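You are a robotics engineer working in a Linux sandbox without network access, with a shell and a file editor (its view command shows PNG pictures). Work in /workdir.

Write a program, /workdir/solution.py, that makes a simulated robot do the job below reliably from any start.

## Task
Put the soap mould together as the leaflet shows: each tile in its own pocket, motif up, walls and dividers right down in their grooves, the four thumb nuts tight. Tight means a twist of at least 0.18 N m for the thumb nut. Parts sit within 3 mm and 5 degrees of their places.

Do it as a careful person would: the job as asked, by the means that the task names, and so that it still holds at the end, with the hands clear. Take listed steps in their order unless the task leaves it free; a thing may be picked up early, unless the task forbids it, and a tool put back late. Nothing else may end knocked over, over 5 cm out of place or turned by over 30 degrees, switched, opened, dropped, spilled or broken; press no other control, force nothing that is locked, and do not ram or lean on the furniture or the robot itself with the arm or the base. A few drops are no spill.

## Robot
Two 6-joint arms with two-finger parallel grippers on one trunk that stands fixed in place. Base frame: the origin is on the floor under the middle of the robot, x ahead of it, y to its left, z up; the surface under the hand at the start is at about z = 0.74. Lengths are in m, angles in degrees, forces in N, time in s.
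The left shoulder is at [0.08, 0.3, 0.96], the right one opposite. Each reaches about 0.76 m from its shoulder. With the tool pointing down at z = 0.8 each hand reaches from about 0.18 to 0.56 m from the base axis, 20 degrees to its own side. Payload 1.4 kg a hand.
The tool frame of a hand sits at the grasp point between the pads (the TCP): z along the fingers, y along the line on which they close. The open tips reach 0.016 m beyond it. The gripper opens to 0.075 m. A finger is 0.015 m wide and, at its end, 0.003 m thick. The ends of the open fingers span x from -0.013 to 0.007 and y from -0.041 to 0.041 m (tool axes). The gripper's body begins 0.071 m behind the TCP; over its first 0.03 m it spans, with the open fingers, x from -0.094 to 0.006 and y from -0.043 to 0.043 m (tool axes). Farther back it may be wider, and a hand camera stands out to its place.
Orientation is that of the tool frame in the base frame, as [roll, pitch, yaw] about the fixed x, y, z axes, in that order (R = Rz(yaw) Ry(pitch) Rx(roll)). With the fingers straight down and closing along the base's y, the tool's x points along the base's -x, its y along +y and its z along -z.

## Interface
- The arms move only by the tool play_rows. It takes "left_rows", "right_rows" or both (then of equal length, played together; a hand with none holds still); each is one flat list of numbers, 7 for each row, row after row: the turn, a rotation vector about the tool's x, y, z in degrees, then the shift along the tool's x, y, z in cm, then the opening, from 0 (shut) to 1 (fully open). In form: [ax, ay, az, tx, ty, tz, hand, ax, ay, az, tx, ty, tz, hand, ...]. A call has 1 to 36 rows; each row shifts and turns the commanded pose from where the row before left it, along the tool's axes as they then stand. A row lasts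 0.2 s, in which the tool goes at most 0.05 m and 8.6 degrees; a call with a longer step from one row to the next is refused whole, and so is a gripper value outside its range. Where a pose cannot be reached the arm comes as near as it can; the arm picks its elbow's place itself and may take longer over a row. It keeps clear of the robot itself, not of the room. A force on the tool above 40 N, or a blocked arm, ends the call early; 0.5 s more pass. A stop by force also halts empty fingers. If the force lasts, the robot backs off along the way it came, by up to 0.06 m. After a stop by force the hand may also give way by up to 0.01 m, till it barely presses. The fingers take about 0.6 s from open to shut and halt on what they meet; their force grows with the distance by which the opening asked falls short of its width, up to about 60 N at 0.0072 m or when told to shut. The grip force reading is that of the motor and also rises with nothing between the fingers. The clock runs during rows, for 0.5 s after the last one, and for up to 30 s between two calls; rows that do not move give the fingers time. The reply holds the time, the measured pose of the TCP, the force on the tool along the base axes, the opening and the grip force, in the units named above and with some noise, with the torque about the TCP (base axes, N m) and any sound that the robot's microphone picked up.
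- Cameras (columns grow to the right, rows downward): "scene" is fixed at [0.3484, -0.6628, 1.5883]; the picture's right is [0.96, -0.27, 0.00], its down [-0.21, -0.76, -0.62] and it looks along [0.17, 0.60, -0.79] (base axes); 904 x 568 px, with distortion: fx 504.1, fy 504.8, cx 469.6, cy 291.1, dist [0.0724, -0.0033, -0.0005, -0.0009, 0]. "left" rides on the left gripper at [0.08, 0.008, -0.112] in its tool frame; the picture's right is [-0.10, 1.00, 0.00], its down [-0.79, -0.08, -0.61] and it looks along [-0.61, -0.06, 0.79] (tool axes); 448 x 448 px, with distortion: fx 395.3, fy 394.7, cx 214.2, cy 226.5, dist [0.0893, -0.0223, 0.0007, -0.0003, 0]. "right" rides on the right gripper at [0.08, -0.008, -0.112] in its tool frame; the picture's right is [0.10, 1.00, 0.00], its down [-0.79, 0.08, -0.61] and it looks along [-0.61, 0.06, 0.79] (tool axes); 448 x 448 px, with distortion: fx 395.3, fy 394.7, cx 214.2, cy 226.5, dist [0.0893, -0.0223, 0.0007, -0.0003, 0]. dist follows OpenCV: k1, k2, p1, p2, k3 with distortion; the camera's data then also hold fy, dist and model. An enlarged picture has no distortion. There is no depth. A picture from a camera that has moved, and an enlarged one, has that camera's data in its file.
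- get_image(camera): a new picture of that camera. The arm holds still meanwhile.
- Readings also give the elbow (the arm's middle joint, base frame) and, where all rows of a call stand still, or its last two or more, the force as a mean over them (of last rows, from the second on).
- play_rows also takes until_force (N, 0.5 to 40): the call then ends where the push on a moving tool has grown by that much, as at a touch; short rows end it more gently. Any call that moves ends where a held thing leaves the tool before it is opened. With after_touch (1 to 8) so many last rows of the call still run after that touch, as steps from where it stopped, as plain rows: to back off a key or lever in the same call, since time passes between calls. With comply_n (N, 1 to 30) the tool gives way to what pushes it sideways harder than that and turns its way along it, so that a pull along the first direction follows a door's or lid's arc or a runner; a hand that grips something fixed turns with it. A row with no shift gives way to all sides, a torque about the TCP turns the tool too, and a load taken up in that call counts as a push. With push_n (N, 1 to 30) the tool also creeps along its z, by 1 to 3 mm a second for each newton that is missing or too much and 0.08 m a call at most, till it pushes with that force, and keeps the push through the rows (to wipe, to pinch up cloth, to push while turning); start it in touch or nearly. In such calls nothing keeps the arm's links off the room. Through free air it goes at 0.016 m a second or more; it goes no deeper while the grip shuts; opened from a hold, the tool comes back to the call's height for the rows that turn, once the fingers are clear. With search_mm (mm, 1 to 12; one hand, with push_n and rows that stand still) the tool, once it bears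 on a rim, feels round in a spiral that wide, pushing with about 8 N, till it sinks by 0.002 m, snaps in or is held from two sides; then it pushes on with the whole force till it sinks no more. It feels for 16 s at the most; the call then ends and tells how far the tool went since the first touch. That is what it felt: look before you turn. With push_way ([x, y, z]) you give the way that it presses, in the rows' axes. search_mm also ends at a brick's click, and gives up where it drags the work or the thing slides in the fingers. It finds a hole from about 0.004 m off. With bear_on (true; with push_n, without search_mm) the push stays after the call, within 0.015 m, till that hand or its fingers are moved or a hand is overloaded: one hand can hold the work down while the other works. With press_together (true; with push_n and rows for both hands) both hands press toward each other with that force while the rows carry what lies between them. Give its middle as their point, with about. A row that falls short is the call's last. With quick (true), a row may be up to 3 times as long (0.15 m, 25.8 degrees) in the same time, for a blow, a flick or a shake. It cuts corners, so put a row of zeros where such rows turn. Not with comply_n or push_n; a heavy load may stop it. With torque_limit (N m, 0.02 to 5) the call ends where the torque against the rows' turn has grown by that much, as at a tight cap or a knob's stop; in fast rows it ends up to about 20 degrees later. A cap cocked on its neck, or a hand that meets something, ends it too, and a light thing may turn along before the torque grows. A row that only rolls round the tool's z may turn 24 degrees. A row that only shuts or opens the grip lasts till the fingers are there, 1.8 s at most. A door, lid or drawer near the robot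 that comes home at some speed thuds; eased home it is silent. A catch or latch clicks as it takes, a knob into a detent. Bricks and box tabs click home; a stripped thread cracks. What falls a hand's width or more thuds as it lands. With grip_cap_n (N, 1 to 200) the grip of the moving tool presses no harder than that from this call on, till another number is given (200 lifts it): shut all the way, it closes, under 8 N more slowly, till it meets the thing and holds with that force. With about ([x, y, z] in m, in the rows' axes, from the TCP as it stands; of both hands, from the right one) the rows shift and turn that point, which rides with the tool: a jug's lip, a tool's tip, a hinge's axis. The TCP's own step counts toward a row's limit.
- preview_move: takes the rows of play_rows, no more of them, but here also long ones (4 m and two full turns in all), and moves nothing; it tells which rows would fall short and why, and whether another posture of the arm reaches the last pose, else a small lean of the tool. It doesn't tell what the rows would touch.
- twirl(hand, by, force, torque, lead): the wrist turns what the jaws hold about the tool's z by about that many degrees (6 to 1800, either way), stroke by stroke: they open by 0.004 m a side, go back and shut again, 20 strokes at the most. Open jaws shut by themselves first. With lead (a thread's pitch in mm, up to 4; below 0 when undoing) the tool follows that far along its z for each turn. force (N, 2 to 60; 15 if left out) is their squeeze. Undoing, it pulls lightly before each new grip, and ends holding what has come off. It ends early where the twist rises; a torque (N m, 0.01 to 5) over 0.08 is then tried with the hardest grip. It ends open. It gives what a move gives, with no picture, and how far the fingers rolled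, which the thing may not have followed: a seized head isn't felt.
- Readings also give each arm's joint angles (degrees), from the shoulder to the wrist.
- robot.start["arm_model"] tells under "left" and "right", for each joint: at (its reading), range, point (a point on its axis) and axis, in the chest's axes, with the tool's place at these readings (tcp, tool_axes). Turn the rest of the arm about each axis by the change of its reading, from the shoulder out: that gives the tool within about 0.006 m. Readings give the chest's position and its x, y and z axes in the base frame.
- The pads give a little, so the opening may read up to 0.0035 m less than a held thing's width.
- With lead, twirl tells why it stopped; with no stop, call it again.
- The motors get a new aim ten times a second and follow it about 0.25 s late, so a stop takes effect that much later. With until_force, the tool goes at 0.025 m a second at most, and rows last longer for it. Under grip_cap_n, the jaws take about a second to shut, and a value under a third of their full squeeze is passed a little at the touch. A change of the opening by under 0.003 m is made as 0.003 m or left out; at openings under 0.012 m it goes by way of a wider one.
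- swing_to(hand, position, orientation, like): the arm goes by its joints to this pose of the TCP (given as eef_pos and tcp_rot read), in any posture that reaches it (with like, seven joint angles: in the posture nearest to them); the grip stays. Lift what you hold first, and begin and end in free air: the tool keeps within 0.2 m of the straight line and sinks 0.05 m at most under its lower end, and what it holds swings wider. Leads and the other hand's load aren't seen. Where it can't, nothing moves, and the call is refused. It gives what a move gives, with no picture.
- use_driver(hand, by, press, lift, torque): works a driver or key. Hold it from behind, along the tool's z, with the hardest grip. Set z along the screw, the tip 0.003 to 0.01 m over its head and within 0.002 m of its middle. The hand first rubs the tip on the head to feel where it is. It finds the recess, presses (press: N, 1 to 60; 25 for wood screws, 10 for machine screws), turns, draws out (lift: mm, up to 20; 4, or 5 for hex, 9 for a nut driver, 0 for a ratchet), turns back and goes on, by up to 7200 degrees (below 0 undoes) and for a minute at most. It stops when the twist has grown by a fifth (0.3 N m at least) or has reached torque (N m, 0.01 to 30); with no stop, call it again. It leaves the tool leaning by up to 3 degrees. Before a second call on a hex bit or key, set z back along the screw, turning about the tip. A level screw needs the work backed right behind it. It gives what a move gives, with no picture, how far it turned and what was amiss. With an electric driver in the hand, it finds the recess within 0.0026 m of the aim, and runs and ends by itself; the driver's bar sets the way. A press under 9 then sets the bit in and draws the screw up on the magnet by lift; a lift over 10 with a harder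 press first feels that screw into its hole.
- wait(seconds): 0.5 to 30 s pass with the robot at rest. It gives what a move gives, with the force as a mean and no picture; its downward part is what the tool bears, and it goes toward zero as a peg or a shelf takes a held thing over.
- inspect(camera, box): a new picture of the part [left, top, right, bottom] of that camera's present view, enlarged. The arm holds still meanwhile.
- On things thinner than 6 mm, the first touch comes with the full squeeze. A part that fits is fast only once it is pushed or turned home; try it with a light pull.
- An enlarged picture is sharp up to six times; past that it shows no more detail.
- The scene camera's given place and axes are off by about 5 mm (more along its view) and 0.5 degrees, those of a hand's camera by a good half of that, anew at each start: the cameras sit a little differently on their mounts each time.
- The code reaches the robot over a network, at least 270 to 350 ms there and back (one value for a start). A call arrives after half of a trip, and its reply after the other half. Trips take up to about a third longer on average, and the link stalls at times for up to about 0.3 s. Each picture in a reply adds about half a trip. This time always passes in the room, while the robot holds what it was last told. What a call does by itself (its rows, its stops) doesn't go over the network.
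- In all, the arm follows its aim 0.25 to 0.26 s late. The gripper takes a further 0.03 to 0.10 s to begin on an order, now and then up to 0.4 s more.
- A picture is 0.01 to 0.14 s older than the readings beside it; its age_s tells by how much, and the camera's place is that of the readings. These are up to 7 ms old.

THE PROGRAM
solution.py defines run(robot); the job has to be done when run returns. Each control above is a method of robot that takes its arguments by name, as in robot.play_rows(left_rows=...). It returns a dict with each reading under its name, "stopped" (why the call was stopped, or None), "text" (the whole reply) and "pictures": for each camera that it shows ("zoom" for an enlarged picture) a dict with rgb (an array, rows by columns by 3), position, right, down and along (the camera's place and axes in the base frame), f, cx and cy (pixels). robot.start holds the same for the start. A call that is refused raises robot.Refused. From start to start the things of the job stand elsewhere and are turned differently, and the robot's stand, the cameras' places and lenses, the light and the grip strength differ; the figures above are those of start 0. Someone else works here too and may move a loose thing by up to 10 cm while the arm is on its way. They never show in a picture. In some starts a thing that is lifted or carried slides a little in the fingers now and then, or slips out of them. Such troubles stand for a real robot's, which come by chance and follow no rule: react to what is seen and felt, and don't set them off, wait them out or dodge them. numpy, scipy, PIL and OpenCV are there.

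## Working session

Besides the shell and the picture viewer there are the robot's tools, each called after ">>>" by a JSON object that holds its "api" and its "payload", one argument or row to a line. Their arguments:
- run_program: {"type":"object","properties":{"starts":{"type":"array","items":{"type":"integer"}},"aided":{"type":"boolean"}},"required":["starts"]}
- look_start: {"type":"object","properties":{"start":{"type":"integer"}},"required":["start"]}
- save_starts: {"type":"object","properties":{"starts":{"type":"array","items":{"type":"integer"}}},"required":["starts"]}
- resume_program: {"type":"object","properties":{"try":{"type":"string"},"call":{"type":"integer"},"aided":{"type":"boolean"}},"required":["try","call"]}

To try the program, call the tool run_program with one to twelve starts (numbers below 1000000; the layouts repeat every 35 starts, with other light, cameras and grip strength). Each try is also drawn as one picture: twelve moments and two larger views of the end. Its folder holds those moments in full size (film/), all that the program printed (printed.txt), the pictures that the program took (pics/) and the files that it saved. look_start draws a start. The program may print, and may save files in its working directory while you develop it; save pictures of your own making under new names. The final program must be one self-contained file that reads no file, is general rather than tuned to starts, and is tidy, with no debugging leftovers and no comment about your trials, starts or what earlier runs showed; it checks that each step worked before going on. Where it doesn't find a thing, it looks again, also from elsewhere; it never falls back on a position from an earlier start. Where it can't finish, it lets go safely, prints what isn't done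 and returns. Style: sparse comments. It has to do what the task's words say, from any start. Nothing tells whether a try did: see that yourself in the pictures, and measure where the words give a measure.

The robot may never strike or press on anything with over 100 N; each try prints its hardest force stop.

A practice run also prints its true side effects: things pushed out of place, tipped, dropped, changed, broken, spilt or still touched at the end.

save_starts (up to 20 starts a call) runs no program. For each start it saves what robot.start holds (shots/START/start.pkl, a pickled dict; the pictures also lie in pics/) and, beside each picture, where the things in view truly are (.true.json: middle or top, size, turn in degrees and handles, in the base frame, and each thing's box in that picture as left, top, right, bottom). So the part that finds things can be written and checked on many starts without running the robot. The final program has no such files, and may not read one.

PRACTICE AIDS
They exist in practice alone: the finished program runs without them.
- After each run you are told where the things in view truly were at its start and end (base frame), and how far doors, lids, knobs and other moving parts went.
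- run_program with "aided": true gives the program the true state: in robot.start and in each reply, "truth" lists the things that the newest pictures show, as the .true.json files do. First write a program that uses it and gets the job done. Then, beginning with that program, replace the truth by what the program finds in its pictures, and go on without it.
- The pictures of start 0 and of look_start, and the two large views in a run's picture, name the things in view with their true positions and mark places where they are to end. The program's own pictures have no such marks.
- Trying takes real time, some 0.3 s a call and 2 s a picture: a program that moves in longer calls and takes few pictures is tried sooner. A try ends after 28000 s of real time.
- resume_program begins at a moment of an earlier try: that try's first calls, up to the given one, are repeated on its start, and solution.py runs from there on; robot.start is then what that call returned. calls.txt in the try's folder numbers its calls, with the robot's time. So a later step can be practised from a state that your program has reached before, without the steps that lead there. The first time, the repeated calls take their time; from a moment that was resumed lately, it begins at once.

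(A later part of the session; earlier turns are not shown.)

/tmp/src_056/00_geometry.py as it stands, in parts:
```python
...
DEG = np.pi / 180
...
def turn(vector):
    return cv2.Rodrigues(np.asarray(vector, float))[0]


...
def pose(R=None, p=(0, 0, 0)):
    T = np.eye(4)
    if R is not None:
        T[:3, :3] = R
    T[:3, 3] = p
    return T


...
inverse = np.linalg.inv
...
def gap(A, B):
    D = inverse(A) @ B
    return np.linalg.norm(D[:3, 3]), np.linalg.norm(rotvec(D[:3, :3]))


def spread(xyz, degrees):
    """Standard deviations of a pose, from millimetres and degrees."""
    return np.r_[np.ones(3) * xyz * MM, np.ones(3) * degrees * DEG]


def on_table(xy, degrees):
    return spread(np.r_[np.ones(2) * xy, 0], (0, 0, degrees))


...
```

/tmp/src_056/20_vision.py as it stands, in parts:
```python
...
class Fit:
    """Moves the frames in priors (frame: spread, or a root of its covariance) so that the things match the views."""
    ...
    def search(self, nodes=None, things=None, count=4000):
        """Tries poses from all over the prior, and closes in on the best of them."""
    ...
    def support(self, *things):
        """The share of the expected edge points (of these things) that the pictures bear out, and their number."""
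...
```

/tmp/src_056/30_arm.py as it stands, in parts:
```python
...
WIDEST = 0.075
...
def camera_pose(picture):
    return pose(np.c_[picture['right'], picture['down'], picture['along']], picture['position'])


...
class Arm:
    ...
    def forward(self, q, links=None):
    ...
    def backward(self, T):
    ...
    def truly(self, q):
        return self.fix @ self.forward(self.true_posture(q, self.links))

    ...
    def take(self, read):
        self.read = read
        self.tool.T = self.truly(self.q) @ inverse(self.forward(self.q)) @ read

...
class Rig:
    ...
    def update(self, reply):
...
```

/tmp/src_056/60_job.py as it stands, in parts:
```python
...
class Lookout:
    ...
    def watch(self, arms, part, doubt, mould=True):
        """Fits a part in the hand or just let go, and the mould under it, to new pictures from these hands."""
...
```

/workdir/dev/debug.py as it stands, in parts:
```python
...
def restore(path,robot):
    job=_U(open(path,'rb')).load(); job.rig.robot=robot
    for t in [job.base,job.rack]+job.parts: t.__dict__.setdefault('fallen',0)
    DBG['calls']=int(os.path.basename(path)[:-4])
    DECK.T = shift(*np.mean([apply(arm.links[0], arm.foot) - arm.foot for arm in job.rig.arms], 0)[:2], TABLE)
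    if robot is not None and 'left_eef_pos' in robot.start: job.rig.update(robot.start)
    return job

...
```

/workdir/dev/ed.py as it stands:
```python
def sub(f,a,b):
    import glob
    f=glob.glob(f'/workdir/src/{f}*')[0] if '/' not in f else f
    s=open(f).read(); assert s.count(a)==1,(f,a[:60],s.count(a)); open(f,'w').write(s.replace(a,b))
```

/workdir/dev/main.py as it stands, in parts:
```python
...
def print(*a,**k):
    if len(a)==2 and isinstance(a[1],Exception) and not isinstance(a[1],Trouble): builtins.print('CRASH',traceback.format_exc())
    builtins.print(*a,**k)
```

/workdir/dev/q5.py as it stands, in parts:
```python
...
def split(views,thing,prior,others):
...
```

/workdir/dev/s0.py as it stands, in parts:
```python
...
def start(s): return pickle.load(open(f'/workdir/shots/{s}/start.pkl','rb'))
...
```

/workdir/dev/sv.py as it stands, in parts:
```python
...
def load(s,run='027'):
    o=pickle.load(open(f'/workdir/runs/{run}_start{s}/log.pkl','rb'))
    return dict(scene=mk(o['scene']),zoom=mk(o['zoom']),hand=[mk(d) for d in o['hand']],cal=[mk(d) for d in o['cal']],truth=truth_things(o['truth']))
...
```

View /workdir/pics/s.png

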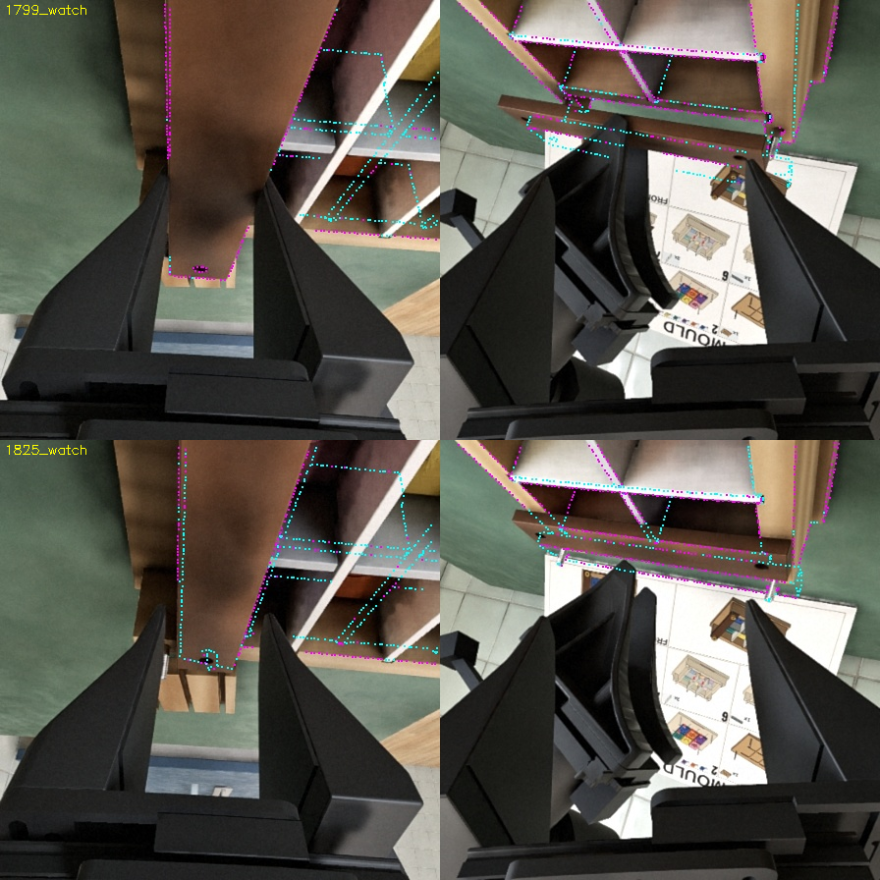

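```bash
cd /workdir && cat dev/debug.py; cat dev/rv.py; cat dev/main.py; ls runs/056_start225/ck | sort -n | tr '\n' ' '
```

```text
# ======== development only
import pickle, time, os, traceback
np.set_printoptions(precision=2, suppress=True, linewidth=170)
DBG = dict(calls=0, fits=0, t0=time.time())
def say(*a): print(f"[{DBG['calls']} {time.time()-DBG['t0']:.0f}s]", *a, flush=True)
def tw(T): return to_twist(T)*[1e3,1e3,1e3,57.3,57.3,57.3]
class Tap:
    def __init__(s, robot): s._r=robot; s.start=robot.start; s.Refused=robot.Refused; s.truth={}
    def __getattr__(s, name):
        def call(**k):
            r=getattr(s._r,name)(**k); DBG['calls']+=1
            if r.get('stopped'): say('STOPPED',name,r['stopped'])
            if name=='play_rows':
                L=[l for l in r['text'].split('\n') if l.strip() and not l.startswith(('left_','right_','chest','truth','t:'))]
                key=''.join(c for c in ' '.join(L) if not c.isdigit() and c not in '.-')
                DBG.setdefault('texts',{}); DBG['texts'][key]=DBG['texts'].get(key,0)+1
                if DBG['texts'][key]<=2 or any(w in key for w in('short','sound','thud','clear')): say('TEXT',L)
            if 'truth' in r: DBG['truth']=r['truth']
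            return r
        return call
def overlay(view,edges):
    im=view.rgb[...,::-1].copy()
    for e in edges:
        if e.view is not view: continue
        for u,c,o in zip(e.uv,e.clear,e.offset):
            x,y=np.round(u).astype(int)
            if x>=0 and y>=0: im[y:y+2,x:x+2]=(255,0,255) if c>.2 and abs(o)<1 else (255,255,0)
    return im
_refine=Fit.refine
def refine(self,*a,**k):
    _refine(self,*a,**k)
    import sys
    who=sys._getframe(1).f_code.co_name
    if who in DBG.get('quiet',()): return self
    DBG['fits']+=1; os.makedirs('fits',exist_ok=True)
    cv2.imwrite(f"fits/{DBG['calls']:04d}_{who}.jpg",np.hstack([cv2.resize(overlay(v,self.edges),None,fx=448/v.rgb.shape[0],fy=448/v.rgb.shape[0]) for v in self.views]))
    moved={n:tw(inverse(self.start[n])@n.T) for n in self.priors}
    main=[t for t in self.things if t in self.priors and (t.parent is None or not isinstance(t.parent,Thing))][:3]
    say(' fit',who,'%.2f/%d'%self.support(),'|'.join(f"{t.name} %.2f/%d {moved[t].round(1)}"%self.support(t) for t in main),*[moved[n].round(1) for n in moved if not isinstance(n,Thing)])
    return self
Fit.refine=refine
_play=Rig.play
def play(self,paths,**o):
    r=_play(self,paths,**o)
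    if 'torque_limit' in o or o.get('grip_cap_n')==12:
        for arm in paths: say('  twist',*o.values(),self.reply[arm.name+'_moment'],'w %.1f'%(arm.opening*1e3),self.reply[arm.name+'_finger_force'])
    if 'push_n' in o or DBG.get('verbose'):
        for arm,p in paths.items(): say('  play',arm.name,len(p),'pos',arm.tool.T[:3,3]*1e3,'off',(arm.read[:3,3]-p[-1][:3,3])*1e3,(rotvec(arm.read[:3,:3]@p[-1][:3,:3].T)/DEG).round(1),'F',self.reply[arm.name+'_ft_force'],'w %.1f'%(arm.opening*1e3))
    return r
Rig.play=play
def truth_things(truth):
    out=[]
    for t in truth:
        n=t['name']; kind={'mould base':'base','clamp bar':'bar','thumb nut':'nut'}.get(n,'tile' if 'tile' in n else n)
        out.append(Thing(kind,flat(*t['centre'][:2],t['foot_top_z'][0],(t['yaw']+90*(kind=='tile'))*DEG),n.split()[0] if kind=='tile' else kind))
    return out
def checkpoint(job):
    r=job.rig.robot; job.rig.robot=None; rep=job.rig.reply; job.rig.reply=None
    os.makedirs('ck',exist_ok=True); open(f"ck/{DBG['calls']}.pkl",'wb').write(dumps(job)); job.rig.robot=r; job.rig.reply=rep
import io
class _P(pickle.Pickler):
    def persistent_id(s,o):
        if isinstance(o,type) and o.__name__ in globals() and globals()[o.__name__] is o: return ('c',o.__name__)
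        if isinstance(o,Shape): return ('s',[k for k,v in SHAPES.items() if v is o][0])
    def reducer_override(s,o):
        if not isinstance(o,type) and type(o).__name__ in globals() and globals()[type(o).__name__] is type(o) and hasattr(o,'__dict__'):
            import copyreg; return copyreg._reconstructor,(type(o),object,None),o.__dict__
        return NotImplemented
class _U(pickle.Unpickler):
    def persistent_load(s,p): return globals()[p[1]] if p[0]=='c' else SHAPES[p[1]]
def dumps(o): b=io.BytesIO(); _P(b).dump(o); return b.getvalue()
def restore(path,robot):
    job=_U(open(path,'rb')).load(); job.rig.robot=robot
    for t in [job.base,job.rack]+job.parts: t.__dict__.setdefault('fallen',0)
    DBG['calls']=int(os.path.basename(path)[:-4])
    DECK.T = shift(*np.mean([apply(arm.links[0], arm.foot) - arm.foot for arm in job.rig.arms], 0)[:2], TABLE)
    if robot is not None and 'left_eef_pos' in robot.start: job.rig.update(robot.start)
    return job

def resume(robot):
    import glob
    t=robot.start['t'] if 't' in robot.start else float(robot.start['text'].split('t: ')[1].split()[0])
    if t==0: return None
    best=[]
    for f in glob.glob('/workdir/runs/*/ck/*.pkl'):
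        n=int(os.path.basename(f)[:-4]); c=os.path.dirname(f)+'/../calls.txt'
        if not os.path.exists(c): continue
        for l in open(c):
            w=l.split()
            if w and w[0]==str(n) and abs(float(w[1])-t)<0.06: best.append(f)
    f=sorted(best)[-1]; job=restore(f,robot); say('resumed',f); return job
from ck import *
def run_views(run,start,job,lo,hi):
    """Views from a run's saved pictures, posed by the job's calibration."""
    d=f'/workdir/runs/{run}_start{start}/pics/'; out=[]
    calls=[int(l.split()[0]) for l in open(d+'../calls.txt') if 'get_image' in l or 'inspect' in l]
    for n,f in zip(calls,sorted(glob.glob(d+'*.png'),key=lambda f:int(f.split('/')[-1].split('_')[0]))[3:]):
        _,cam=f.split('/')[-1][:-4].split('_')
        if not lo<=int(n)<=hi or cam not in('left','right'): continue
        arm=getattr(job.rig,cam); p=json.load(open(f[:-3]+'json')); p['rgb']=cv2.imread(f)[...,::-1].copy()
        p0=json.load(open(d+f'000_{cam}.json')); st=pickle.load(open(f'/workdir/shots/{start%35}/start.pkl','rb'))
        r,pi,y=np.array(st[cam+'_tcp_rot'])*DEG; T0=pose(turn((0,0,y))@turn((0,pi,0))@turn((r,0,0)),st[cam+'_eef_pos'])
        mount=inverse(T0)@camera_pose(st['pictures'][cam]); q=arm.backward(camera_pose(p)@inverse(mount))
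        arm.fix=np.eye(4); arm.tool.T=arm.truly(q); v=View(p,arm.camera,[]).mask_gripper(0.075).frozen(); v.n=int(n); out.append(v)
    return out
def layout_truth(start):
    seen={}
    for f in glob.glob(f'/workdir/shots/{start%35}/pics/*.true.json'):
        d=json.load(open(f))
        for t in (d if isinstance(d,list) else d['things']): seen[(t['name'],tuple(t['centre'][:2]))]=t
    return truth_things(list(seen.values()))
def first_ck(run,start): return min(int(f.split('/')[-1][:-4]) for f in glob.glob(f'/workdir/runs/{run}_start{start}/ck/*.pkl'))
def survey(run,start):
    n=first_ck(run,start); job=ck(run,start,n); L=open(f'/workdir/runs/{run}_start{start}/printed.txt').read()
    import re; lo=int(re.search(r'\[(\d+) \d+s\] > search',L)[1]); return job,run_views(run,start,job,lo+1,n)
# ======== dev main
import resource, sys, builtins
DBG['quiet']=('examine','find_mount')
def xy(T): return '(%.3f,%.3f,%.3f,%.0f)'%(T[0,3],T[1,3],T[2,3],yaw_of(T)/DEG)
def show(a):
    if isinstance(a,Arm): return a.name
    if isinstance(a,Thing): return a.name+xy(a.world)
    if isinstance(a,Slot): return 'slot '+a.name
    if isinstance(a,Plan): return f'{a.arm.name} {show(a.part)} cost {a.cost:.1f} lean {a.lean/DEG:.0f} tilt {np.arccos(-a.grasp[2,2])/DEG:.0f} at {a.grasp[0,3]*1e3:.0f} open {a.opening*1e3:.0f}'
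    if isinstance(a,np.ndarray) and a.shape==(4,4): return xy(a)
    return ''
def logged(name):
    f=getattr(Job,name)
    def g(self,*a,**k):
        say('>',name,*map(show,a))
        try: return f(self,*a,**k)
        except Trouble as e:
            if not hasattr(e,'told'): e.told=1; say('!! in',name,e)
            raise
    setattr(Job,name,g)
for _n in 'spot_base calibrate search pick put_down hand_over place tighten slide drag_base arrange recover lose return_rack bring stand_up scrutinise draw_near'.split(): logged(_n)
_misfit=Job.misfit
def misfit(self,part,where):
    m=_misfit(self,part,where); s='misfit %s'%tw(inverse(self.base.world@where)@part.world).round(1)
    if s!=DBG.get('last') and m[0]<0.03: say('  ',s,'xy %.1f z %.1f..%.1f'%tuple(np.array(m)*1e3))
    DBG['last']=s; return m
Job.misfit=misfit
_search=Job.search
def search(self,*a,**k):
    before=set(self.things); _search(self,*a,**k); say('  found',*[show(t) for t in self.things if t not in before],'LOST',[t.name for t in self.lost()])
Job.search=search
_advance=Job.advance
class Stop(BaseException): pass
def advance(self):
    checkpoint(self)
    if DBG.get('until') and DBG['until'](self) or time.time()-DBG['t0']>DBG.get('limit',1e9): raise Stop
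    return _advance(self)
Job.advance=advance
def run(robot):
    robot=Tap(robot); job=resume(robot) or Job(robot)
    try: job.work()
    except Stop: say('stop')
    except Exception: traceback.print_exc(file=sys.stdout)
    say('END',sum(s.done for s in job.slots),'done; MB',resource.getrusage(0).ru_maxrss//1024,'cpu %.0f'%time.process_time())
    print(' '*2100+'.')
def print(*a,**k):
    if len(a)==2 and isinstance(a[1],Exception) and not isinstance(a[1],Trouble): builtins.print('CRASH',traceback.format_exc())
    builtins.print(*a,**k)
94.pkl 147.pkl 166.pkl 184.pkl 195.pkl 207.pkl 222.pkl 233.pkl 256.pkl 268.pkl 291.pkl 302.pkl 319.pkl 328.pkl 388.pkl 403.pkl 412.pkl 442.pkl 489.pkl 509.pkl 519.pkl 545.pkl 557.pkl 601.pkl 613.pkl 641.pkl 671.pkl 719.pkl 733.pkl 777.pkl 788.pkl 829.pkl 839.pkl 874.pkl 886.pkl 932.pkl 939.pkl 949.pkl 964.pkl 1019.pkl 1024.pkl 1029.pkl 1036.pkl 1045.pkl 1062.pkl 1109.pkl 1116.pkl 1123.pkl 1163.pkl 1170.pkl 1179.pkl 1185.pkl 1191.pkl 1209.pkl 1216.pkl 1225.pkl 1260.pkl 1272.pkl 1319.pkl 1326.pkl 1343.pkl 1366.pkl 1372.pkl 1397.pkl 1403.pkl 1424.pkl 1475.pkl 1488.pkl 1533.pkl 1543.pkl 1582.pkl 1594.pkl 1618.pkl 1637.pkl 1653.pkl 1662.pkl 1673.pkl 1682.pkl 1696.pkl 1723.pkl 1749.pkl 1767.pkl 1777.pkl 1788.pkl 1825.pkl 1839.pkl 1856.pkl 1867.pkl 1878.pkl 1897.pkl 1908.pkl 1919.pkl 1930.pkl 1941.pkl 
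```

```bash
cd /workdir && cat > dev/q38.py <<'E'
import glob,cv2,numpy as np,sys,re,os
rows=[]
for d in sorted(glob.glob('/workdir/runs/05[56]_start*')):
    log=open(d+'/printed.txt').read()
    who={int(m[1]):(m[2],m[3]) for m in re.finditer(r'\[(\d+) \d+s\]  fit watch ([\d.]+)/\d+ (\w+)',log)}
    for f in glob.glob(d+'/fits/*_watch.jpg'):
        im=cv2.imread(f).astype(int); n=int(os.path.basename(f)[:4]); s=[]
        for k in range(im.shape[1]//448):
            b,g,r=np.moveaxis(im[:,448*k:448*k+448],2,0)
            m=((np.minimum(b,r)-g)>70).sum(); c=((np.minimum(b,g)-r)>70).sum()
            s.append((m/max(m+c,1),m+c))
        rows.append((min(a for a,b in s if b>200) if any(b>200 for a,b in s) else 1,d[-3:],n,who.get(n),[(round(a,2),b) for a,b in s]))
rows.sort(key=lambda r:r[0])
print(len(rows),np.percentile([r[0] for r in rows],[1,2,5,10,25,50]).round(2))
for r in rows[:40]: print(r[1:])
print([r[1:] for r in rows if r[1]=='225' and 1790<r[2]<1830])
E
python dev/q38.py | sed 's/np.float64//g;s/np.int64//g' | cut -c1-900
```

```text
2576 [0.04 0.07 0.11 0.21 0.49 0.73]
('211', 78, ('0.87', 'nut'), [((0.01), (22678))])
('220', 75, ('0.78', 'nut'), [((0.01), (19881))])
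('226', 108, ('0.81', 'nut'), [((0.02), (12384))])
('222', 114, ('0.93', 'nut'), [((0.02), (12435))])
('225', 462, ('0.53', 'blue'), [((0.02), (26134)), ((0.5), (2461))])
('213', 114, ('0.90', 'nut'), [((0.02), (9743))])
('225', 474, ('0.67', 'blue'), [((0.02), (38970)), ((0.69), (1902))])
('225', 468, ('0.65', 'blue'), [((0.02), (37010)), ((0.65), (2093))])
('225', 465, ('0.54', 'blue'), [((0.02), (24900)), ((0.5), (2436))])
('213', 146, ('0.82', 'nut'), [((0.03), (7028))])
('225', 479, ('0.53', 'base'), [((0.03), (18733)), ((0.56), (2319))])
('223', 83, ('0.90', 'nut'), [((0.03), (5466))])
('220', 104, ('0.86', 'nut'), [((0.03), (5457))])
('225', 471, ('0.70', 'blue'), [((0.03), (33510)), ((0.68), (1850))])
('215', 66, ('0.92', 'nut'), [((0.03), (6106))])
('224', 86, ('0.81', 'nut'), [((0.04), (4923))])
('218', 248, ('0.76', 'blue'), [((0.04), (25674)), ((0.5), (2836))])
('225', 459, ('0.64', 'blue'), [((0.04), (26368)), ((0.54), (2399))])
('225', 450, ('0.65', 'blue'), [((0.04), (24384)), ((0.59), (2222))])
('225', 456, ('0.65', 'blue'), [((0.04), (24334)), ((0.62), (2320))])
('214', 229, ('0.73', 'blue'), [((0.04), (26783)), ((0.86), (1730))])
('219', 301, ('0.76', 'blue'), [((0.04), (28135)), ((0.83), (2510))])
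('225', 453, ('0.65', 'blue'), [((0.04), (23699)), ((0.6), (2355))])
('214', 232, ('0.73', 'blue'), [((0.04), (26504)), ((0.81), (1737))])
('219', 115, ('0.91', 'nut'), [((0.04), (4770))])
('225', 431, ('0.50', 'blue'), [((0.04), (11827)), ((0.54), (2642))])
('227', 306, ('0.79', 'blue'), [((0.04), (25643)), ((0.86), (1670))])
('226', 331, ('0.75', 'blue'), [((0.04), (22603)), ((0.73), (2069))])
('229', 277, ('0.77', 'blue'), [((0.04), (25560)), ((0.84), (1814))])
('225', 447, ('0.65', 'blue'), [((0.05), (19856)), ((0.64), (2005))])
('219', 81, ('0.89', 'nut'), [((0.05), (3597))])
('227', 245, ('0.81', 'teal'), [((0.05), (17074)), ((0.87), (1957))])
('215', 297, ('0.78', 'blue'), [((0.05), (22063)), ((0.75), (2541))])
('226', 325, ('0.75', 'blue'), [((0.05), (17693)), ((0.75), (2226))])
('217', 261, ('0.80', 'blue'), [((0.06), (21719)), ((0.72), (2054))])
('228', 88, ('0.88', 'nut'), [((0.06), (2975))])
('225', 428, ('0.56', 'blue'), [((0.06), (15310)), ((0.54), (2590))])
('218', 170, ('0.79', 'teal'), [((0.06), (18222)), ((0.63), (2306))])
('229', 220, ('0.73', 'teal'), [((0.06), (18491)), ((0.78), (2119))])
('229', 223, ('0.72', 'teal'), [((0.06), (18154)), ((0.75), (1921))])
[('225', 1825, ('0.51', 'base'), [((0.31), (1764)), ((0.71), (2388))]), ('225', 1793, ('0.54', 'bar'), [((0.41), (1562)), ((0.73), (2511))]), ('225', 1796, ('0.55', 'bar'), [((0.41), (1500)), ((0.73), (2448))]), ('225', 1814, ('0.50', 'bar'), [((0.42), (1578)), ((0.51), (2422))]), ('225', 1817, ('0.54', 'bar'), [((0.48), (1636)), ((0.57), (2391))]), ('225', 1808, ('0.55', 'bar'), [((0.48), (1763)), ((0.61), (2273))]), ('225', 1802, ('0.53', 'bar'), [((0.48), (1580)), ((0.59), (2468))]), ('225', 1799, ('0.57', 'bar'), [((0.48), (1659)), ((0.71), (2562))]), ('225', 1805, ('0.54', 'bar'), [((0.49), (1733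)), ((0.59), (2341))]), ('225', 1811, ('0.53', 'bar'), [((0.49), (1768)), ((0.52), (2222))]), ('225', 1820, ('0.54', 'bar'), [((0.51), (1536)), ((0.57), (2458))])]
```

```bash
cd /workdir && sed -n 1789,1796p runs/056_start225/calls.txt | cut -c1-300; ls runs/056_start225 ; ls runs/056_start225/pics | sort -n | sed -n 1500,1504p; cat runs/056_start225/pics/$(ls runs/056_start225/pics | sort -n | grep json| sed -n 750p); cat dev/ck.py; cat src/10_shapes.py | sed -n 95,187p
```

```text
1789 3431.0 s play_rows
1790 3432.9 s play_rows
1791 3436.9 s play_rows
1792 3437.3 s get_image
1793 3437.8 s get_image
1794 3440.4 s play_rows
1795 3440.8 s get_image
1796 3441.3 s get_image
calls.txt
ck
film
film.png
fits
pics
printed.txt
solution.py
1701_left.png
1703_left.json
1703_left.png
1705_left.json
1705_left.png
{"position": [0.5283, 0.2648, 1.2117], "right": [0.7964, -0.604, -0.0321], "down": [-0.6007, -0.7837, -0.158], "along": [0.0704, 0.1452, -0.9869], "f": 395.3, "cx": 214.2, "cy": 226.5, "fy": 394.7, "dist": [0.0893, -0.0223, 0.0007, -0.0003, 0], "model": "radial", "age_s": 0.113}from core import *
exec(open('/workdir/dev/debug.py').read().replace('Fit.refine=refine','').replace('Rig.play=play',''))
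def ck(run,start,n): return restore(f'/workdir/runs/{run}_start{start}/ck/{n}.pkl',None)
def xy(T): return '(%.3f,%.3f,%.3f,%.0f)'%(T[0,3],T[1,3],T[2,3],yaw_of(T)/DEG)
FEET, PLATE, POCKET_DEPTH, STUD_TOP = 3.6, 20, 5.4, 91
RACK_SLOTS = (-0.04, 0, 0.04)
NUT_RIMS, NUT_HEAD = np.array([(7, 0), (12.1, 5.5), (12.1, 15)]) * MM, UP * 10.2 * MM
STUDS = [(x, y) for y in (83.5, -83.5) for x in (-104, 104)]
POCKETS = {'pink': (-57, 38.5), 'yellow': (0, 38.5), 'teal': (57, 38.5),
           'purple': (-57, -38.5), 'orange': (0, -38.5), 'blue': (57, -38.5)}


def base_shape():
    floor = PLATE - POCKET_DEPTH
    boxes = [(-130, 130, -100, 100, 0, floor)]
    boxes += [(a, b, -100, 100, floor, PLATE) for a, b in ((-130, -82.8), (-31.2, -25.8), (25.8, 31.2), (82.8, 130))]
    boxes += [(-130, 130, a, b, floor, PLATE) for a, b in ((-100, -74.3), (-2.7, 2.7), (74.3, 100))]
    boxes += [(x - 2.5, x + 2.5, y - 2.5, y + 2.5, PLATE, STUD_TOP - 1) for x, y in STUDS]
    shape = Shape((260, 200, PLATE), boxes).prism(rectangle(260, 200), FEET, PLATE, lower=0.6)
    for x, y in POCKETS.values():
        shape.prism(rectangle(51.6, 71.6, x, y), floor, PLATE, hollow=True, lower=0.3)
    for x, y in STUDS:
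        shape.rod(x, y, 2.9, PLATE + 2, STUD_TOP - 1.5).ring(x, y, STUD_TOP, 2.0, weight=0.4)
    for a, b in (((-45, -100), (-45, -93.8)), ((-45, -93.8), (45, -93.8)), ((45, -93.8), (45, -100))):
        shape.edge((*a, PLATE), (*b, PLATE), UP, UP, 99, 99)
    return shape


def rack_shape():
    outline, fill = notched(110, 0, 20, [(y / MM, 6.4, 14) for y in RACK_SLOTS])
    axes = np.array([[0, 1, 0], [0, 0, 1], [1, 0, 0]], float)
    return Shape((120, 110, 20), [(-60, 60) + f for f in fill]).prism(outline, -60, 60, axes, lower=1.0)


def nut_shape():
    discs = [(-r * c, r * c, -r * s, r * s, low, high) for r, low, high in ((12.1, 5.5, 15), (7, 0, 5.5))
             for c, s in ((0.97, 0.24), (0.83, 0.56), (0.56, 0.83), (0.24, 0.97))]
    shape = Shape((24, 24, 15), discs).ring(0, 0, 15, 11.8, side=1).ring(0, 0, 15, 3.25, weight=1.5)
    shape.ring(0, 0, 5.5, 12.1, side=1, weight=0.6, face=-UP).ring(0, 0, 0, 7, side=1, weight=0.5, face=-UP)
    return shape.rod(0, 0, 12.2, 6, 14).rod(0, 0, 7.1, 0.5, 5)


def open_fingers_shape():
    """The outline of the open fingers as a hand's camera sees it, in the tool's frame."""
    outline = np.array([(6.4, 14.6, -29.6), (6.4, 11.4, -21.6), (6.4, 7.8, -13.6), (6.4, 6.2, -5.6), (6.4, 4.8, 2.4),
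                        (6.4, 3.4, 10.4), (6.4, 2.7, 14.4), (6.4, 0, 14.4), (0.4, 0, 14.7), (-4.6, 0, 14.5),
                        (-8.6, 0, 10.2), (-13.6, 0, 4.9), (-21.6, 0, -5.6), (-31.6, 0, -21.8)]) + (0, 37.5, 0)
    shape, facing = Shape((0, 0, 0), [0] * 6), np.array([0.6, 0, -0.8])
    for points in (outline, outline * (1, -1, 1)):
            shape.edge(a, b, facing, facing, 99, 99)
    shape.points[:, 15] = 1
    return shape


SHAPES = {
    'fingers': open_fingers_shape(),
    'base': base_shape(),
    'tile': block(70, 50, 14),
    'long wall': wall(244, 18, [(-89, 13.2, 5), (-28.5, 6.2, 4), (28.5, 6.2, 4), (89, 13.2, 5)])
    .ring(-104, 0, 50, 3.5).ring(104, 0, 50, 3.5),
    'end wall': wall(157, 12, [(0, 6.2, 4)]),
    'long divider': divider(172, (-28.5, 28.5), True),
    'cross divider': divider(155, (0,), False),
    'bar': block(196, 34, 10).ring(-83.5, 0, 10, 4.1).ring(83.5, 0, 10, 4.1),
    'nut': nut_shape(),
    'rack': rack_shape(),
    'deck': Shape((0, 0, 0), [(-200, 176, -465, 465, 50, 126), (-20, 120, 235, 365, 126, 330), (-20, 120, -365, -235, 126, 330)]),
    'upper arm': Shape((0, 0, 0), [(-30, 70, -55, 55, -50, 310)]),
    'forearm': Shape((0, 0, 0), [(-85, 75, -60, 60, 215, 340), (-85, 10, -50, 50, 340, 550)]),
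    'wrist': Shape((0, 0, 0), [(-85, 5, -50, 50, 470, 625), (-145, -85, -36, 36, 545, 620)]),
    'hand': Shape((0, 0, 0), [(-86, -2, -42, 42, -210, -100), (-97, 8, -55, 55, -100, -55), (0, 100, -22, 22, -142, -106)]),
    'finger': Shape((0, 0, 0), [(-13, 8, 0, 5, 7, 17), (-23, 8, 0, 7, -3, 7), (-35, 8, 0, 9, -13, -3), (-46, 8, 0, 13, -23, -13),
                                (-67, 8, 0, 20, -37, -23), (-97, 8, 0, 28, -55, -37)]),
}


class Thing(Node):
    def __init__(self, kind, T, name=None, parent=None):
        super().__init__(T, parent)
        self.kind, self.name, self.shape = kind, name or kind, SHAPES[kind]
        self.tint = self.handled = self.fallen = 0


DECK = Thing('deck', shift(z=TABLE))


def blocked(eye, points, boxes):
    """Which of the sight lines from the eye to the points pass through a box."""
    way = points - eye
    way = np.where(abs(way) < 1e-9, 1e-9, way)
    t = (boxes[None] - eye[None, None, :, None]) / way[:, None, :, None]
    enter = np.minimum(t[..., 0], t[..., 1]).max(2)
    leave = np.maximum(t[..., 0], t[..., 1]).min(2)
    return ((enter < leave) & (enter < 1) & (leave > 0)).any(1)
```

```bash
cd /workdir && cat dev/core.py; cat > dev/replay.py <<'E'
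from ck import *
import re,functools
@functools.lru_cache(4)
def pictures(d):
    calls=[int(l.split()[0]) for l in open(d+'/calls.txt') if 'get_image' in l or 'inspect' in l]
    return dict(zip(calls,sorted(glob.glob(d+'/pics/*.png'),key=lambda f:int(f.split('/')[-1].split('_')[0]))[3:]))
@functools.lru_cache(4)
def mount(start,cam):
    st=pickle.load(open(f'/workdir/shots/{start%35}/start.pkl','rb'))
    r,pi,y=np.array(st[cam+'_tcp_rot'])*DEG; T0=pose(turn((0,0,y))@turn((0,pi,0))@turn((r,0,0)),st[cam+'_eef_pos'])
    return inverse(T0)@camera_pose(st['pictures'][cam])
def stage(job,d,calls):
    """Puts the arms where these calls' pictures were taken, and serves those pictures."""
    got={}
    for n in calls:
        f=pictures(d)[n]; cam=f[:-4].split('_')[-1]; p=json.load(open(f[:-3]+'json')); p['rgb']=cv2.imread(f)[...,::-1].copy(); got[cam]=p
        arm=getattr(job.rig,cam); read=camera_pose(p)@inverse(mount(int(d.split('start')[1]),cam)); arm.q=arm.backward(read)
        arm.fix=np.eye(4); arm.take(arm.forward(arm.q)); arm.opening=arm.width if arm.held else WIDEST
    job.rig.picture=lambda cam,box=None: got[cam]
    return [getattr(job.rig,c) for c in got]
def first_watches(d):
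    L=open(d+'/printed.txt').read().split('\n')
    for i,l in enumerate(L):
        m=re.match(r'\[(\d+) \d+s\] > place (\w+) slot ([\w ]+) \(',l)
        if m:
            for l2 in L[i+1:i+6]:
                if '!!' in l2: break
                w=re.match(r'\[(\d+) \d+s\]  fit watch ([\d.]+)',l2)
                if w:
                    n=int(w[1]); yield int(m[1]),m[3],[c for c in (n-1,n) if c in pictures(d)],float(w[2]); break
E
cat > dev/q39.py <<'E'
from replay import *
import sys
last=[]
_r=Fit.refine
def refine(s,*a,**k): last[:]=[s]; return _r(s,*a,**k)
Fit.refine=refine
def cells(fit,part):
    out=[]; E=fit.edges
    for e in E:
        fit.edges=[e]; out+=[fit.support(part),fit.support(*[t for t in fit.things if t is not part])]
    fit.edges=E; return out
for d in sys.argv[1:]:
    for n,name,calls,was in first_watches(d):
        job=restore(f'{d}/ck/{n}.pkl',None); arms=stage(job,d,calls); part=arms[0].held
        try: job.watch(arms,part,1); r=''
        except Trouble as e: r=str(e)
        print(d[-3:],n,part.kind.replace(' ','_'),was,'%.2f'%last[0].support()[0],*['%.2f/%d'%c for c in cells(last[0],part)],'fix',*['%.1f'%(1e3*gap(a.tool.T,a.truly(a.q)*0+inverse(a.fix)@a.tool.T)[0]) for a in arms],r,flush=True)
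E
nproc; free -g | head -2; cd dev && time python q39.py /workdir/runs/056_start225
```

```text
import sys,pickle,time,glob,json; sys.path.insert(0,'/workdir/dev')
for _f in sorted(glob.glob('/workdir/src/*.py')): exec(compile(open(_f).read(),_f,'exec'))
from sheet import sheet
np.set_printoptions(precision=3,suppress=True,linewidth=170)
def overlay(view,edges,k=1):
    im=view.rgb[...,::-1].copy(); im[view.free==0]=im[view.free==0]//2+np.uint8([40,0,0])
    im=cv2.resize(im,None,fx=k,fy=k,interpolation=cv2.INTER_CUBIC)
    for e in edges:
        if e.view is not view or not len(e.owner): continue
        if not hasattr(e,'clear'): e.locate({}).measure(1.5)
        for u,c,o in zip(e.uv,e.clear,e.offset):
            x,y=np.round((u+.5)*k-.5).astype(int)
            im[max(y,0):max(y+2,0),max(x,0):max(x+2,0)]=(255,0,255) if c>.2 and abs(o)<1 else (255,255,0)
    return im
def truth_things(truth,rack=True):
    out=[]
    for t in truth:
        n=t['name']; kind={'mould base':'base','clamp bar':'bar','thumb nut':'nut'}.get(n,'tile' if 'tile' in n else n)
        out.append(Thing(kind,flat(*t['centre'][:2],t['foot_top_z'][0],(t['yaw']+90*(kind=='tile'))*DEG),n.split()[0] if kind=='tile' else kind))
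    D=[t for t in out if 'divider' in t.kind]
    if rack and len(D)==3:
        T=D[0].T.copy(); T[:3,3]=np.mean([d.T[:3,3] for d in D],0)-(0,0,.006); out.append(Thing('rack',T))
    return out
def tw(T): return to_twist(T)*[1e3,1e3,1e3,57.3,57.3,57.3]
2
               total        used        free      shared  buff/cache   available
Mem:               3           0           2           0           0           3
225 207 tile 0.76 0.76 0.82/135 0.84/355 0.69/42 0.68/440 fix 4.6 4.9 
225 233 tile 0.77 0.77 0.90/127 0.80/393 0.39/61 0.75/421 fix 6.7 5.9 
225 268 tile 0.66 0.58 0.72/139 0.37/391 0.18/42 0.72/558 fix 6.8 5.1 
225 302 tile 0.76 0.77 0.78/135 0.76/424 0.56/40 0.80/477 fix 2.1 2.5 
225 328 tile 0.62 0.60 0.81/128 0.25/318 0.28/65 0.82/483 fix 4.1 2.6 
225 412 tile 0.68 0.69 0.89/126 0.66/333 0.37/50 0.68/454 fix 1.8 1.7 
225 442 tile 0.65 0.63 0.84/103 0.56/321 0.38/52 0.67/415 fix 3.0 1.4 
225 519 long_wall 0.67 0.67 0.78/133 0.62/255 0.62/182 0.69/517 fix 4.6 3.8 
225 557 long_wall 0.65 0.66 0.60/96 0.62/445 0.82/226 0.60/263 fix 6.1 6.2 
225 613 long_wall 0.65 0.60 0.50/94 0.62/449 0.83/235 0.37/234 fix 6.3 4.3 
225 641 long_wall 0.66 0.62 0.61/89 0.59/431 0.85/236 0.43/216 fix 6.5 3.8 
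225 671 long_wall 0.68 0.67 0.67/98 0.56/417 0.89/205 0.66/353 fix 7.2 5.8 
225 733 long_wall 0.64 0.60 0.77/85 0.68/485 0.54/246 0.45/248 fix 6.1 5.3 
225 788 long_wall 0.63 0.62 0.49/86 0.62/470 0.80/222 0.49/220 fix 6.7 4.8 
225 839 end_wall 0.71 0.71 0.80/104 0.71/569 0.43/56 0.73/419 fix 2.5 4.4 
225 886 end_wall 0.49 0.49 0.82/111 0.20/373 0.13/75 0.70/459 fix 4.3 3.5 
225 949 end_wall 0.52 0.53 0.76/118 0.19/294 0.13/76 0.75/480 fix 1.9 2.8 
225 964 end_wall 0.52 0.53 0.78/118 0.19/308 0.21/102 0.75/484 fix 1.4 2.1 
225 1045 end_wall 0.44 0.51 0.72/107 0.28/395 0.40/163 0.73/384 fix 6.3 3.8 
225 1062 end_wall 0.54 0.51 0.77/104 0.17/391 0.33/139 0.80/464 fix 4.1 2.5 
225 1123 end_wall 0.5 0.50 0.77/106 0.20/384 0.39/154 0.76/398 fix 2.8 3.1 
225 1179 end_wall 0.56 0.53 0.80/112 0.21/299 0.26/121 0.73/489 fix 2.5 3.5 
225 1185 end_wall 0.48 0.48 0.58/112 0.16/351 0.22/144 0.75/525 fix 0.0 0.0 the end wall is not where it should be
225 1191 end_wall 0.51 0.52 0.84/109 0.16/317 0.26/113 0.78/413 fix 3.1 2.5 
225 1225 end_wall 0.52 0.50 0.83/112 0.17/396 0.16/79 0.77/455 fix 1.0 2.0 
225 1272 long_divider 0.7 0.62 0.82/104 0.80/792 0.53/150 0.33/492 fix 2.3 1.8 
225 1424 long_divider 0.67 0.75 0.83/99 0.78/713 0.76/133 0.70/593 fix 5.9 6.3 
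225 1488 long_divider 0.73 0.73 0.76/101 0.71/953 0.78/134 0.73/528 fix 6.3 6.1 
225 1543 long_divider 0.65 0.73 0.80/100 0.77/885 0.69/130 0.67/573 fix 5.9 7.5 
225 1594 cross_divider 0.77 0.53 0.86/93 0.33/769 0.48/89 0.79/509 fix 3.1 4.2 
225 1696 cross_divider 0.71 0.66 0.77/92 0.77/850 0.57/114 0.43/386 fix 6.4 4.9 
225 1749 bar 0.79 0.80 0.91/126 0.87/238 0.68/120 0.76/492 fix 1.9 1.6 
225 1788 bar 0.48 0.53 0.86/116 0.16/260 0.33/136 0.72/438 fix 3.9 1.5 
225 1839 nut 0.57 0.56 0.79/67 0.61/296 0.10/32 0.53/379 fix 5.0 3.0 
real	0m13.513s
user	0m26.324s
sys	0m0.148s
```

```bash
cd /workdir/dev && export OMP_NUM_THREADS=1 OPENBLAS_NUM_THREADS=1; (python q39.py /workdir/runs/055_start* > /tmp/a.txt &  python q39.py /workdir/runs/056_start* > /tmp/b.txt; wait); cat /tmp/a.txt /tmp/b.txt > /tmp/cells0.txt; cat > q40.py <<'E'
import sys,numpy as np,collections
R=collections.defaultdict(list); bad=[]
for l in open(sys.argv[1]):
    w=l.split(); c=[tuple(map(float,x.split('/'))) for x in w if '/' in x]
    if len(c)<4: print('one',l.strip()); continue
    if w[0]!='225': R[w[2]].append([a if b>=15 else np.nan for a,b in c])
    if min(c[1][0],c[3][0])<0.47 or 'not where' in l: bad.append(l.strip())
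for k,v in R.items(): print(k,len(v),*[np.nanpercentile(x,[0,5,50]).round(2) for x in np.array(v).T])
print(len(bad),sum(b.startswith('225') for b in bad)); print(*[b for b in bad if len(sys.argv)>2 or not b.startswith('225')],sep='\n')
E
python q40.py /tmp/cells0.txt
```

```text
one 226 440 long_wall 0.85 0.85 0.84/167 0.85/581 fix 1.0 1.6
tile 115 [0.63 0.73 0.81] [0.6  0.68 0.78] [0.09 0.34 0.54] [0.56 0.64 0.74]
long_wall 41 [0.34 0.52 0.76] [0.58 0.63 0.73] [0.45 0.5  0.74] [0.73 0.76 0.83]
end_wall 40 [0.35 0.5  0.72] [0.25 0.71 0.76] [0.37 0.52 0.71] [0.73 0.74 0.82]
long_divider 19 [0.61 0.7  0.78] [0.7  0.71 0.76] [0.73 0.73 0.83] [0.71 0.72 0.8 ]
cross_divider 38 [0.56 0.61 0.81] [0.72 0.74 0.8 ] [0.73 0.76 0.86] [0.71 0.77 0.82]
bar 38 [0.55 0.64 0.82] [0.72 0.73 0.84] [0.55 0.63 0.73] [0.67 0.72 0.78]
nut 77 [0.58 0.61 0.79] [0.31 0.71 0.81] [0.17 0.26 0.56] [0.62 0.67 0.78]
20 17
214 390 end_wall 0.56 0.54 0.62/112 0.25/398 0.47/75 0.73/595 fix 3.9 2.5
214 624 nut 0.52 0.50 0.61/60 0.31/252 0.17/33 0.62/487 fix 2.8 2.5
216 469 end_wall 0.69 0.68 0.35/128 0.72/541 0.37/103 0.77/619 fix 0.0 0.0 the end wall is not where it should be
```

```bash
cd /workdir && cat dev/ed.py && PYTHONPATH=dev python - <<'E'
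from ed import sub
sub('20','''    def support(self, *things):
        """The share of the expected edge points (of these things) that the pictures bear out, and their number."""
        found = total = 0.0
        for e in self.edges:
''','''    def support(self, *things, view=None):
        """The share of the expected edge points (of these things) that the pictures bear out, and their number."""
        found = total = 0.0
        for e in [e for e in self.edges if view in (None, e.view)]:
''')
sub('60','''            priors = {t: on_table(0.35 * doubt, 0.1 * doubt) for t in mould if t.kind != 'tile'}
            priors.update({arm.tool: spread(1.5 * doubt, 0.3 * doubt) for arm in arms if mould or arm is not arms[0]})
''','''            astray = k > 1 and bool(mould)
            tools = [arm.tool for arm in arms if mould or arm is not arms[0]]
            priors = {t: on_table(0.35 * doubt, 0.1 * doubt) for t in mould if t.kind != 'tile'}
            priors.update({tool: spread(10, 0.6) if astray else spread(1.5 * doubt, 0.3 * doubt) for tool in tools})
''')
sub('60','''            if mould:
                fit.search([self.base] + [arm.tool for arm in arms], mould, 4000)
            fit.search([part] + [arm.tool for arm in arms[1:] if not mould], [part], 3000).refine()
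            shares = (fit.support(part), 0.33 if part.kind == 'nut' else 0.48), (fit.support(*mould), 0.45 * bool(mould))
            part_seen, mould_seen = (support >= least or points < 15 for (support, points), least in shares)
''','''            if mould:
                fit.search([self.base] + tools * (not astray), mould, 4000)
            for tool in tools * astray:
                fit.search([tool], mould, 20000).search([tool], mould, 300)
            fit.search([part] + tools * (not mould), [part], 3000).refine()
            support, points = fit.support(part)
            part_seen = support >= (0.33 if part.kind == 'nut' else 0.48) or points < 15
            mould_seen = not mould or all(support >= 0.47 or points < 60 for support, points in (fit.support(*mould, view=v) for v in views))
''')
E
cd dev; export OMP_NUM_THREADS=1 OPENBLAS_NUM_THREADS=1; (python q39.py /workdir/runs/056_start225 > /tmp/a.txt &  python q39.py /workdir/runs/055_start21[46] > /tmp/b.txt; wait); cat /tmp/a.txt; grep -E '^214 (390|624)|^216 469' /tmp/b.txt
```

```text
def sub(f,a,b):
    import glob
    f=glob.glob(f'/workdir/src/{f}*')[0] if '/' not in f else f
    s=open(f).read(); assert s.count(a)==1,(f,a[:60],s.count(a)); open(f,'w').write(s.replace(a,b))
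225 207 tile 0.76 0.76 0.82/135 0.84/355 0.69/42 0.68/440 fix 4.6 4.9 
225 233 tile 0.77 0.77 0.90/127 0.80/393 0.39/61 0.75/421 fix 6.7 5.9 
225 268 tile 0.66 0.74 0.84/134 0.78/429 0.46/52 0.72/566 fix 9.8 8.2 
225 302 tile 0.76 0.77 0.78/134 0.76/425 0.54/38 0.80/477 fix 2.1 2.4 
225 328 tile 0.62 0.81 0.81/128 0.83/276 0.52/69 0.84/460 fix 10.3 5.2 
225 412 tile 0.68 0.69 0.89/126 0.66/330 0.37/51 0.68/455 fix 1.9 1.7 
225 442 tile 0.65 0.66 0.81/104 0.61/321 0.57/47 0.67/419 fix 2.5 1.8 
225 519 long_wall 0.67 0.62 0.65/118 0.52/276 0.62/181 0.67/498 fix 4.4 3.3 
225 557 long_wall 0.65 0.65 0.59/93 0.60/425 0.83/224 0.60/264 fix 6.1 6.2 
225 613 long_wall 0.65 0.66 0.67/85 0.60/455 0.80/224 0.62/217 fix 8.1 7.6 
225 641 long_wall 0.66 0.66 0.67/89 0.60/451 0.79/234 0.64/223 fix 7.4 5.4 
225 671 long_wall 0.68 0.66 0.61/83 0.56/416 0.88/205 0.65/355 fix 7.2 5.8 
225 733 long_wall 0.64 0.65 0.71/88 0.67/489 0.70/237 0.57/246 fix 6.3 6.3 
225 788 long_wall 0.63 0.62 0.51/86 0.62/466 0.77/243 0.49/217 fix 6.4 4.4 
225 839 end_wall 0.71 0.71 0.57/107 0.72/567 0.69/55 0.74/424 fix 2.2 4.5 
225 886 end_wall 0.49 0.72 0.72/113 0.74/509 0.60/115 0.74/444 fix 14.8 6.5 
225 949 end_wall 0.52 0.76 0.78/115 0.80/385 0.58/156 0.77/471 fix 12.8 7.7 
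225 964 end_wall 0.52 0.77 0.82/115 0.80/420 0.59/152 0.79/465 fix 14.9 4.1 
225 1045 end_wall 0.44 0.71 0.75/111 0.74/501 0.53/178 0.75/363 fix 14.3 4.7 
225 1062 end_wall 0.54 0.75 0.73/108 0.73/547 0.64/160 0.81/463 fix 14.1 5.1 
225 1123 end_wall 0.5 0.74 0.81/107 0.73/433 0.62/168 0.80/382 fix 12.6 7.3 
225 1179 end_wall 0.56 0.77 0.79/112 0.84/426 0.68/182 0.75/470 fix 13.0 5.8 
225 1185 end_wall 0.48 0.75 0.77/111 0.76/453 0.62/167 0.78/504 fix 14.2 5.2 
225 1191 end_wall 0.51 0.76 0.80/110 0.77/456 0.57/179 0.82/390 fix 14.1 5.1 
225 1225 end_wall 0.52 0.75 0.75/106 0.77/488 0.58/160 0.80/434 fix 15.1 4.4 
225 1272 long_divider 0.7 0.71 0.82/101 0.80/794 0.54/151 0.55/423 fix 3.4 6.3 
225 1424 long_divider 0.67 0.75 0.80/99 0.78/712 0.82/150 0.70/587 fix 6.2 6.3 
225 1488 long_divider 0.73 0.73 0.77/98 0.71/954 0.77/135 0.73/528 fix 6.3 6.1 
225 1543 long_divider 0.65 0.78 0.79/101 0.77/893 0.83/131 0.77/560 fix 7.2 7.4 
225 1594 cross_divider 0.77 0.77 0.80/93 0.76/755 0.77/96 0.77/521 fix 10.5 6.2 
225 1696 cross_divider 0.71 0.71 0.67/91 0.76/826 0.81/122 0.56/391 fix 8.2 6.8 
225 1749 bar 0.79 0.80 0.92/127 0.84/217 0.72/122 0.76/487 fix 1.7 1.4 
225 1788 bar 0.48 0.74 0.87/116 0.79/318 0.60/171 0.73/434 fix 17.5 6.0 
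225 1839 nut 0.57 0.56 0.79/65 0.61/304 0.09/31 0.53/377 fix 4.6 2.8 
214 390 end_wall 0.56 0.72 0.81/136 0.78/280 0.41/84 0.72/609 fix 12.2 4.2 
214 624 nut 0.52 0.69 0.60/59 0.92/215 0.59/31 0.61/480 fix 10.7 3.5 
216 469 end_wall 0.69 0.68 0.36/118 0.72/535 0.38/102 0.77/613 fix 0.0 0.0 the end wall is not where it should be
```

```bash
cd /workdir && python - <<'E'
import glob,re,numpy as np
v=[]
for d in sorted(glob.glob('runs/05[256]_start*')):
    for m in re.finditer(r'\[(\d+) \d+s\]  fit follow_nut ([\d.]+)/(\d+)(.*)',open(d+'/printed.txt').read()):
        v.append((float(m[2]),d[5:],int(m[1]),int(m[3]),m[4][:110]))
v.sort()
g=[x for x in v if '225' not in x[1] and '206' not in x[1] and '209' not in x[1]]
print(len(g),np.percentile([x[0] for x in g],[0,0.5,1,2,5,25,50]))
for x in g[:16]: print(x)
E
```

```text
1494 [0.56 0.57 0.58 0.59 0.61 0.67 0.73]
(0.56, '052_start175', 705, 837, ' base 0.86/139 [ 0.5 -2.4  0.   0.   0.   0.1] [-1.1 -0.1 -2.8  0.   0.7  0. ]')
(0.56, '052_start175', 739, 836, ' base 0.85/142 [-0.  -0.4  0.   0.   0.  -0. ] [ 0.1 -0.   0.2 -0.  -0.1  0. ]')
(0.56, '055_start214', 681, 501, ' base 0.71/21 [ 0.  -0.1  0.   0.   0.  -0. ] [-0.   0.   0.1 -0.  -0.  -0. ]')
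(0.57, '052_start175', 721, 856, ' base 0.83/143 [-0.   0.   0.   0.   0.  -0.1] [-0.1  0.  -0.2 -0.   0.1  0. ]')
(0.57, '052_start175', 764, 844, ' base 0.91/139 [ 0.2 -1.6  0.   0.   0.   0. ] [-0.9 -0.1 -2.3  0.1  0.  -0. ]')
(0.57, '052_start175', 781, 839, ' base 0.90/143 [ 0.4 -0.6  0.   0.   0.   0. ] [-0.3 -0.  -0.8  0.   0.1 -0. ]')
(0.57, '055_start214', 657, 499, ' base 0.70/21 [0.5 0.3 0.  0.  0.  0.2] [ 0.   0.   0.4  0.1 -0.3  0. ]')
(0.57, '055_start214', 677, 505, ' base 0.72/22 [-0.2 -0.3  0.   0.   0.   0. ] [-0.  -0.   0.3 -0.  -0.  -0. ]')
(0.57, '055_start214', 703, 505, ' base 0.64/21 [-0.2 -0.1  0.   0.   0.  -0.1] [-0.  -0.   0.2 -0.  -0.1 -0. ]')
(0.57, '055_start216', 1114, 825, ' base 0.62/312 [-0.7  0.3  0.   0.   0.   0.1] [ 0.  -0.   0.1  0.1 -0.1  0. ]')
(0.57, '056_start220', 947, 507, ' base 0.98/43 [ 0.  -0.3  0.   0.   0.  -0. ] [ 0.  -0.   0.2  0.  -0.1  0. ]')
(0.57, '056_start220', 955, 504, ' base 0.98/43 [-1.1 -1.1  0.   0.   0.   0.3] [ 0.1  0.   0.3  0.1 -0.   0. ]')
(0.58, '052_start175', 918, 537, ' base 0.48/26 [-0.   0.4  0.   0.   0.  -0.1] [-0.   0.   0.1 -0.   0.  -0. ]')
(0.58, '055_start214', 661, 502, ' base 0.72/22 [0.8 0.4 0.  0.  0.  0.1] [ 0.   0.   0.5  0.1 -0.2  0. ]')
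(0.58, '055_start214', 692, 520, ' base 0.62/22 [0.7 0.2 0.  0.  0.  0.1] [ 0.   0.  -0.3 -0.1 -0.   0. ]')
(0.58, '055_start216', 1085, 900, ' base 0.63/286 [-2.1  0.9  0.   0.   0.   0.2] [ 0.1 -0.   0.8  0.1 -0.1  0. ]')
```

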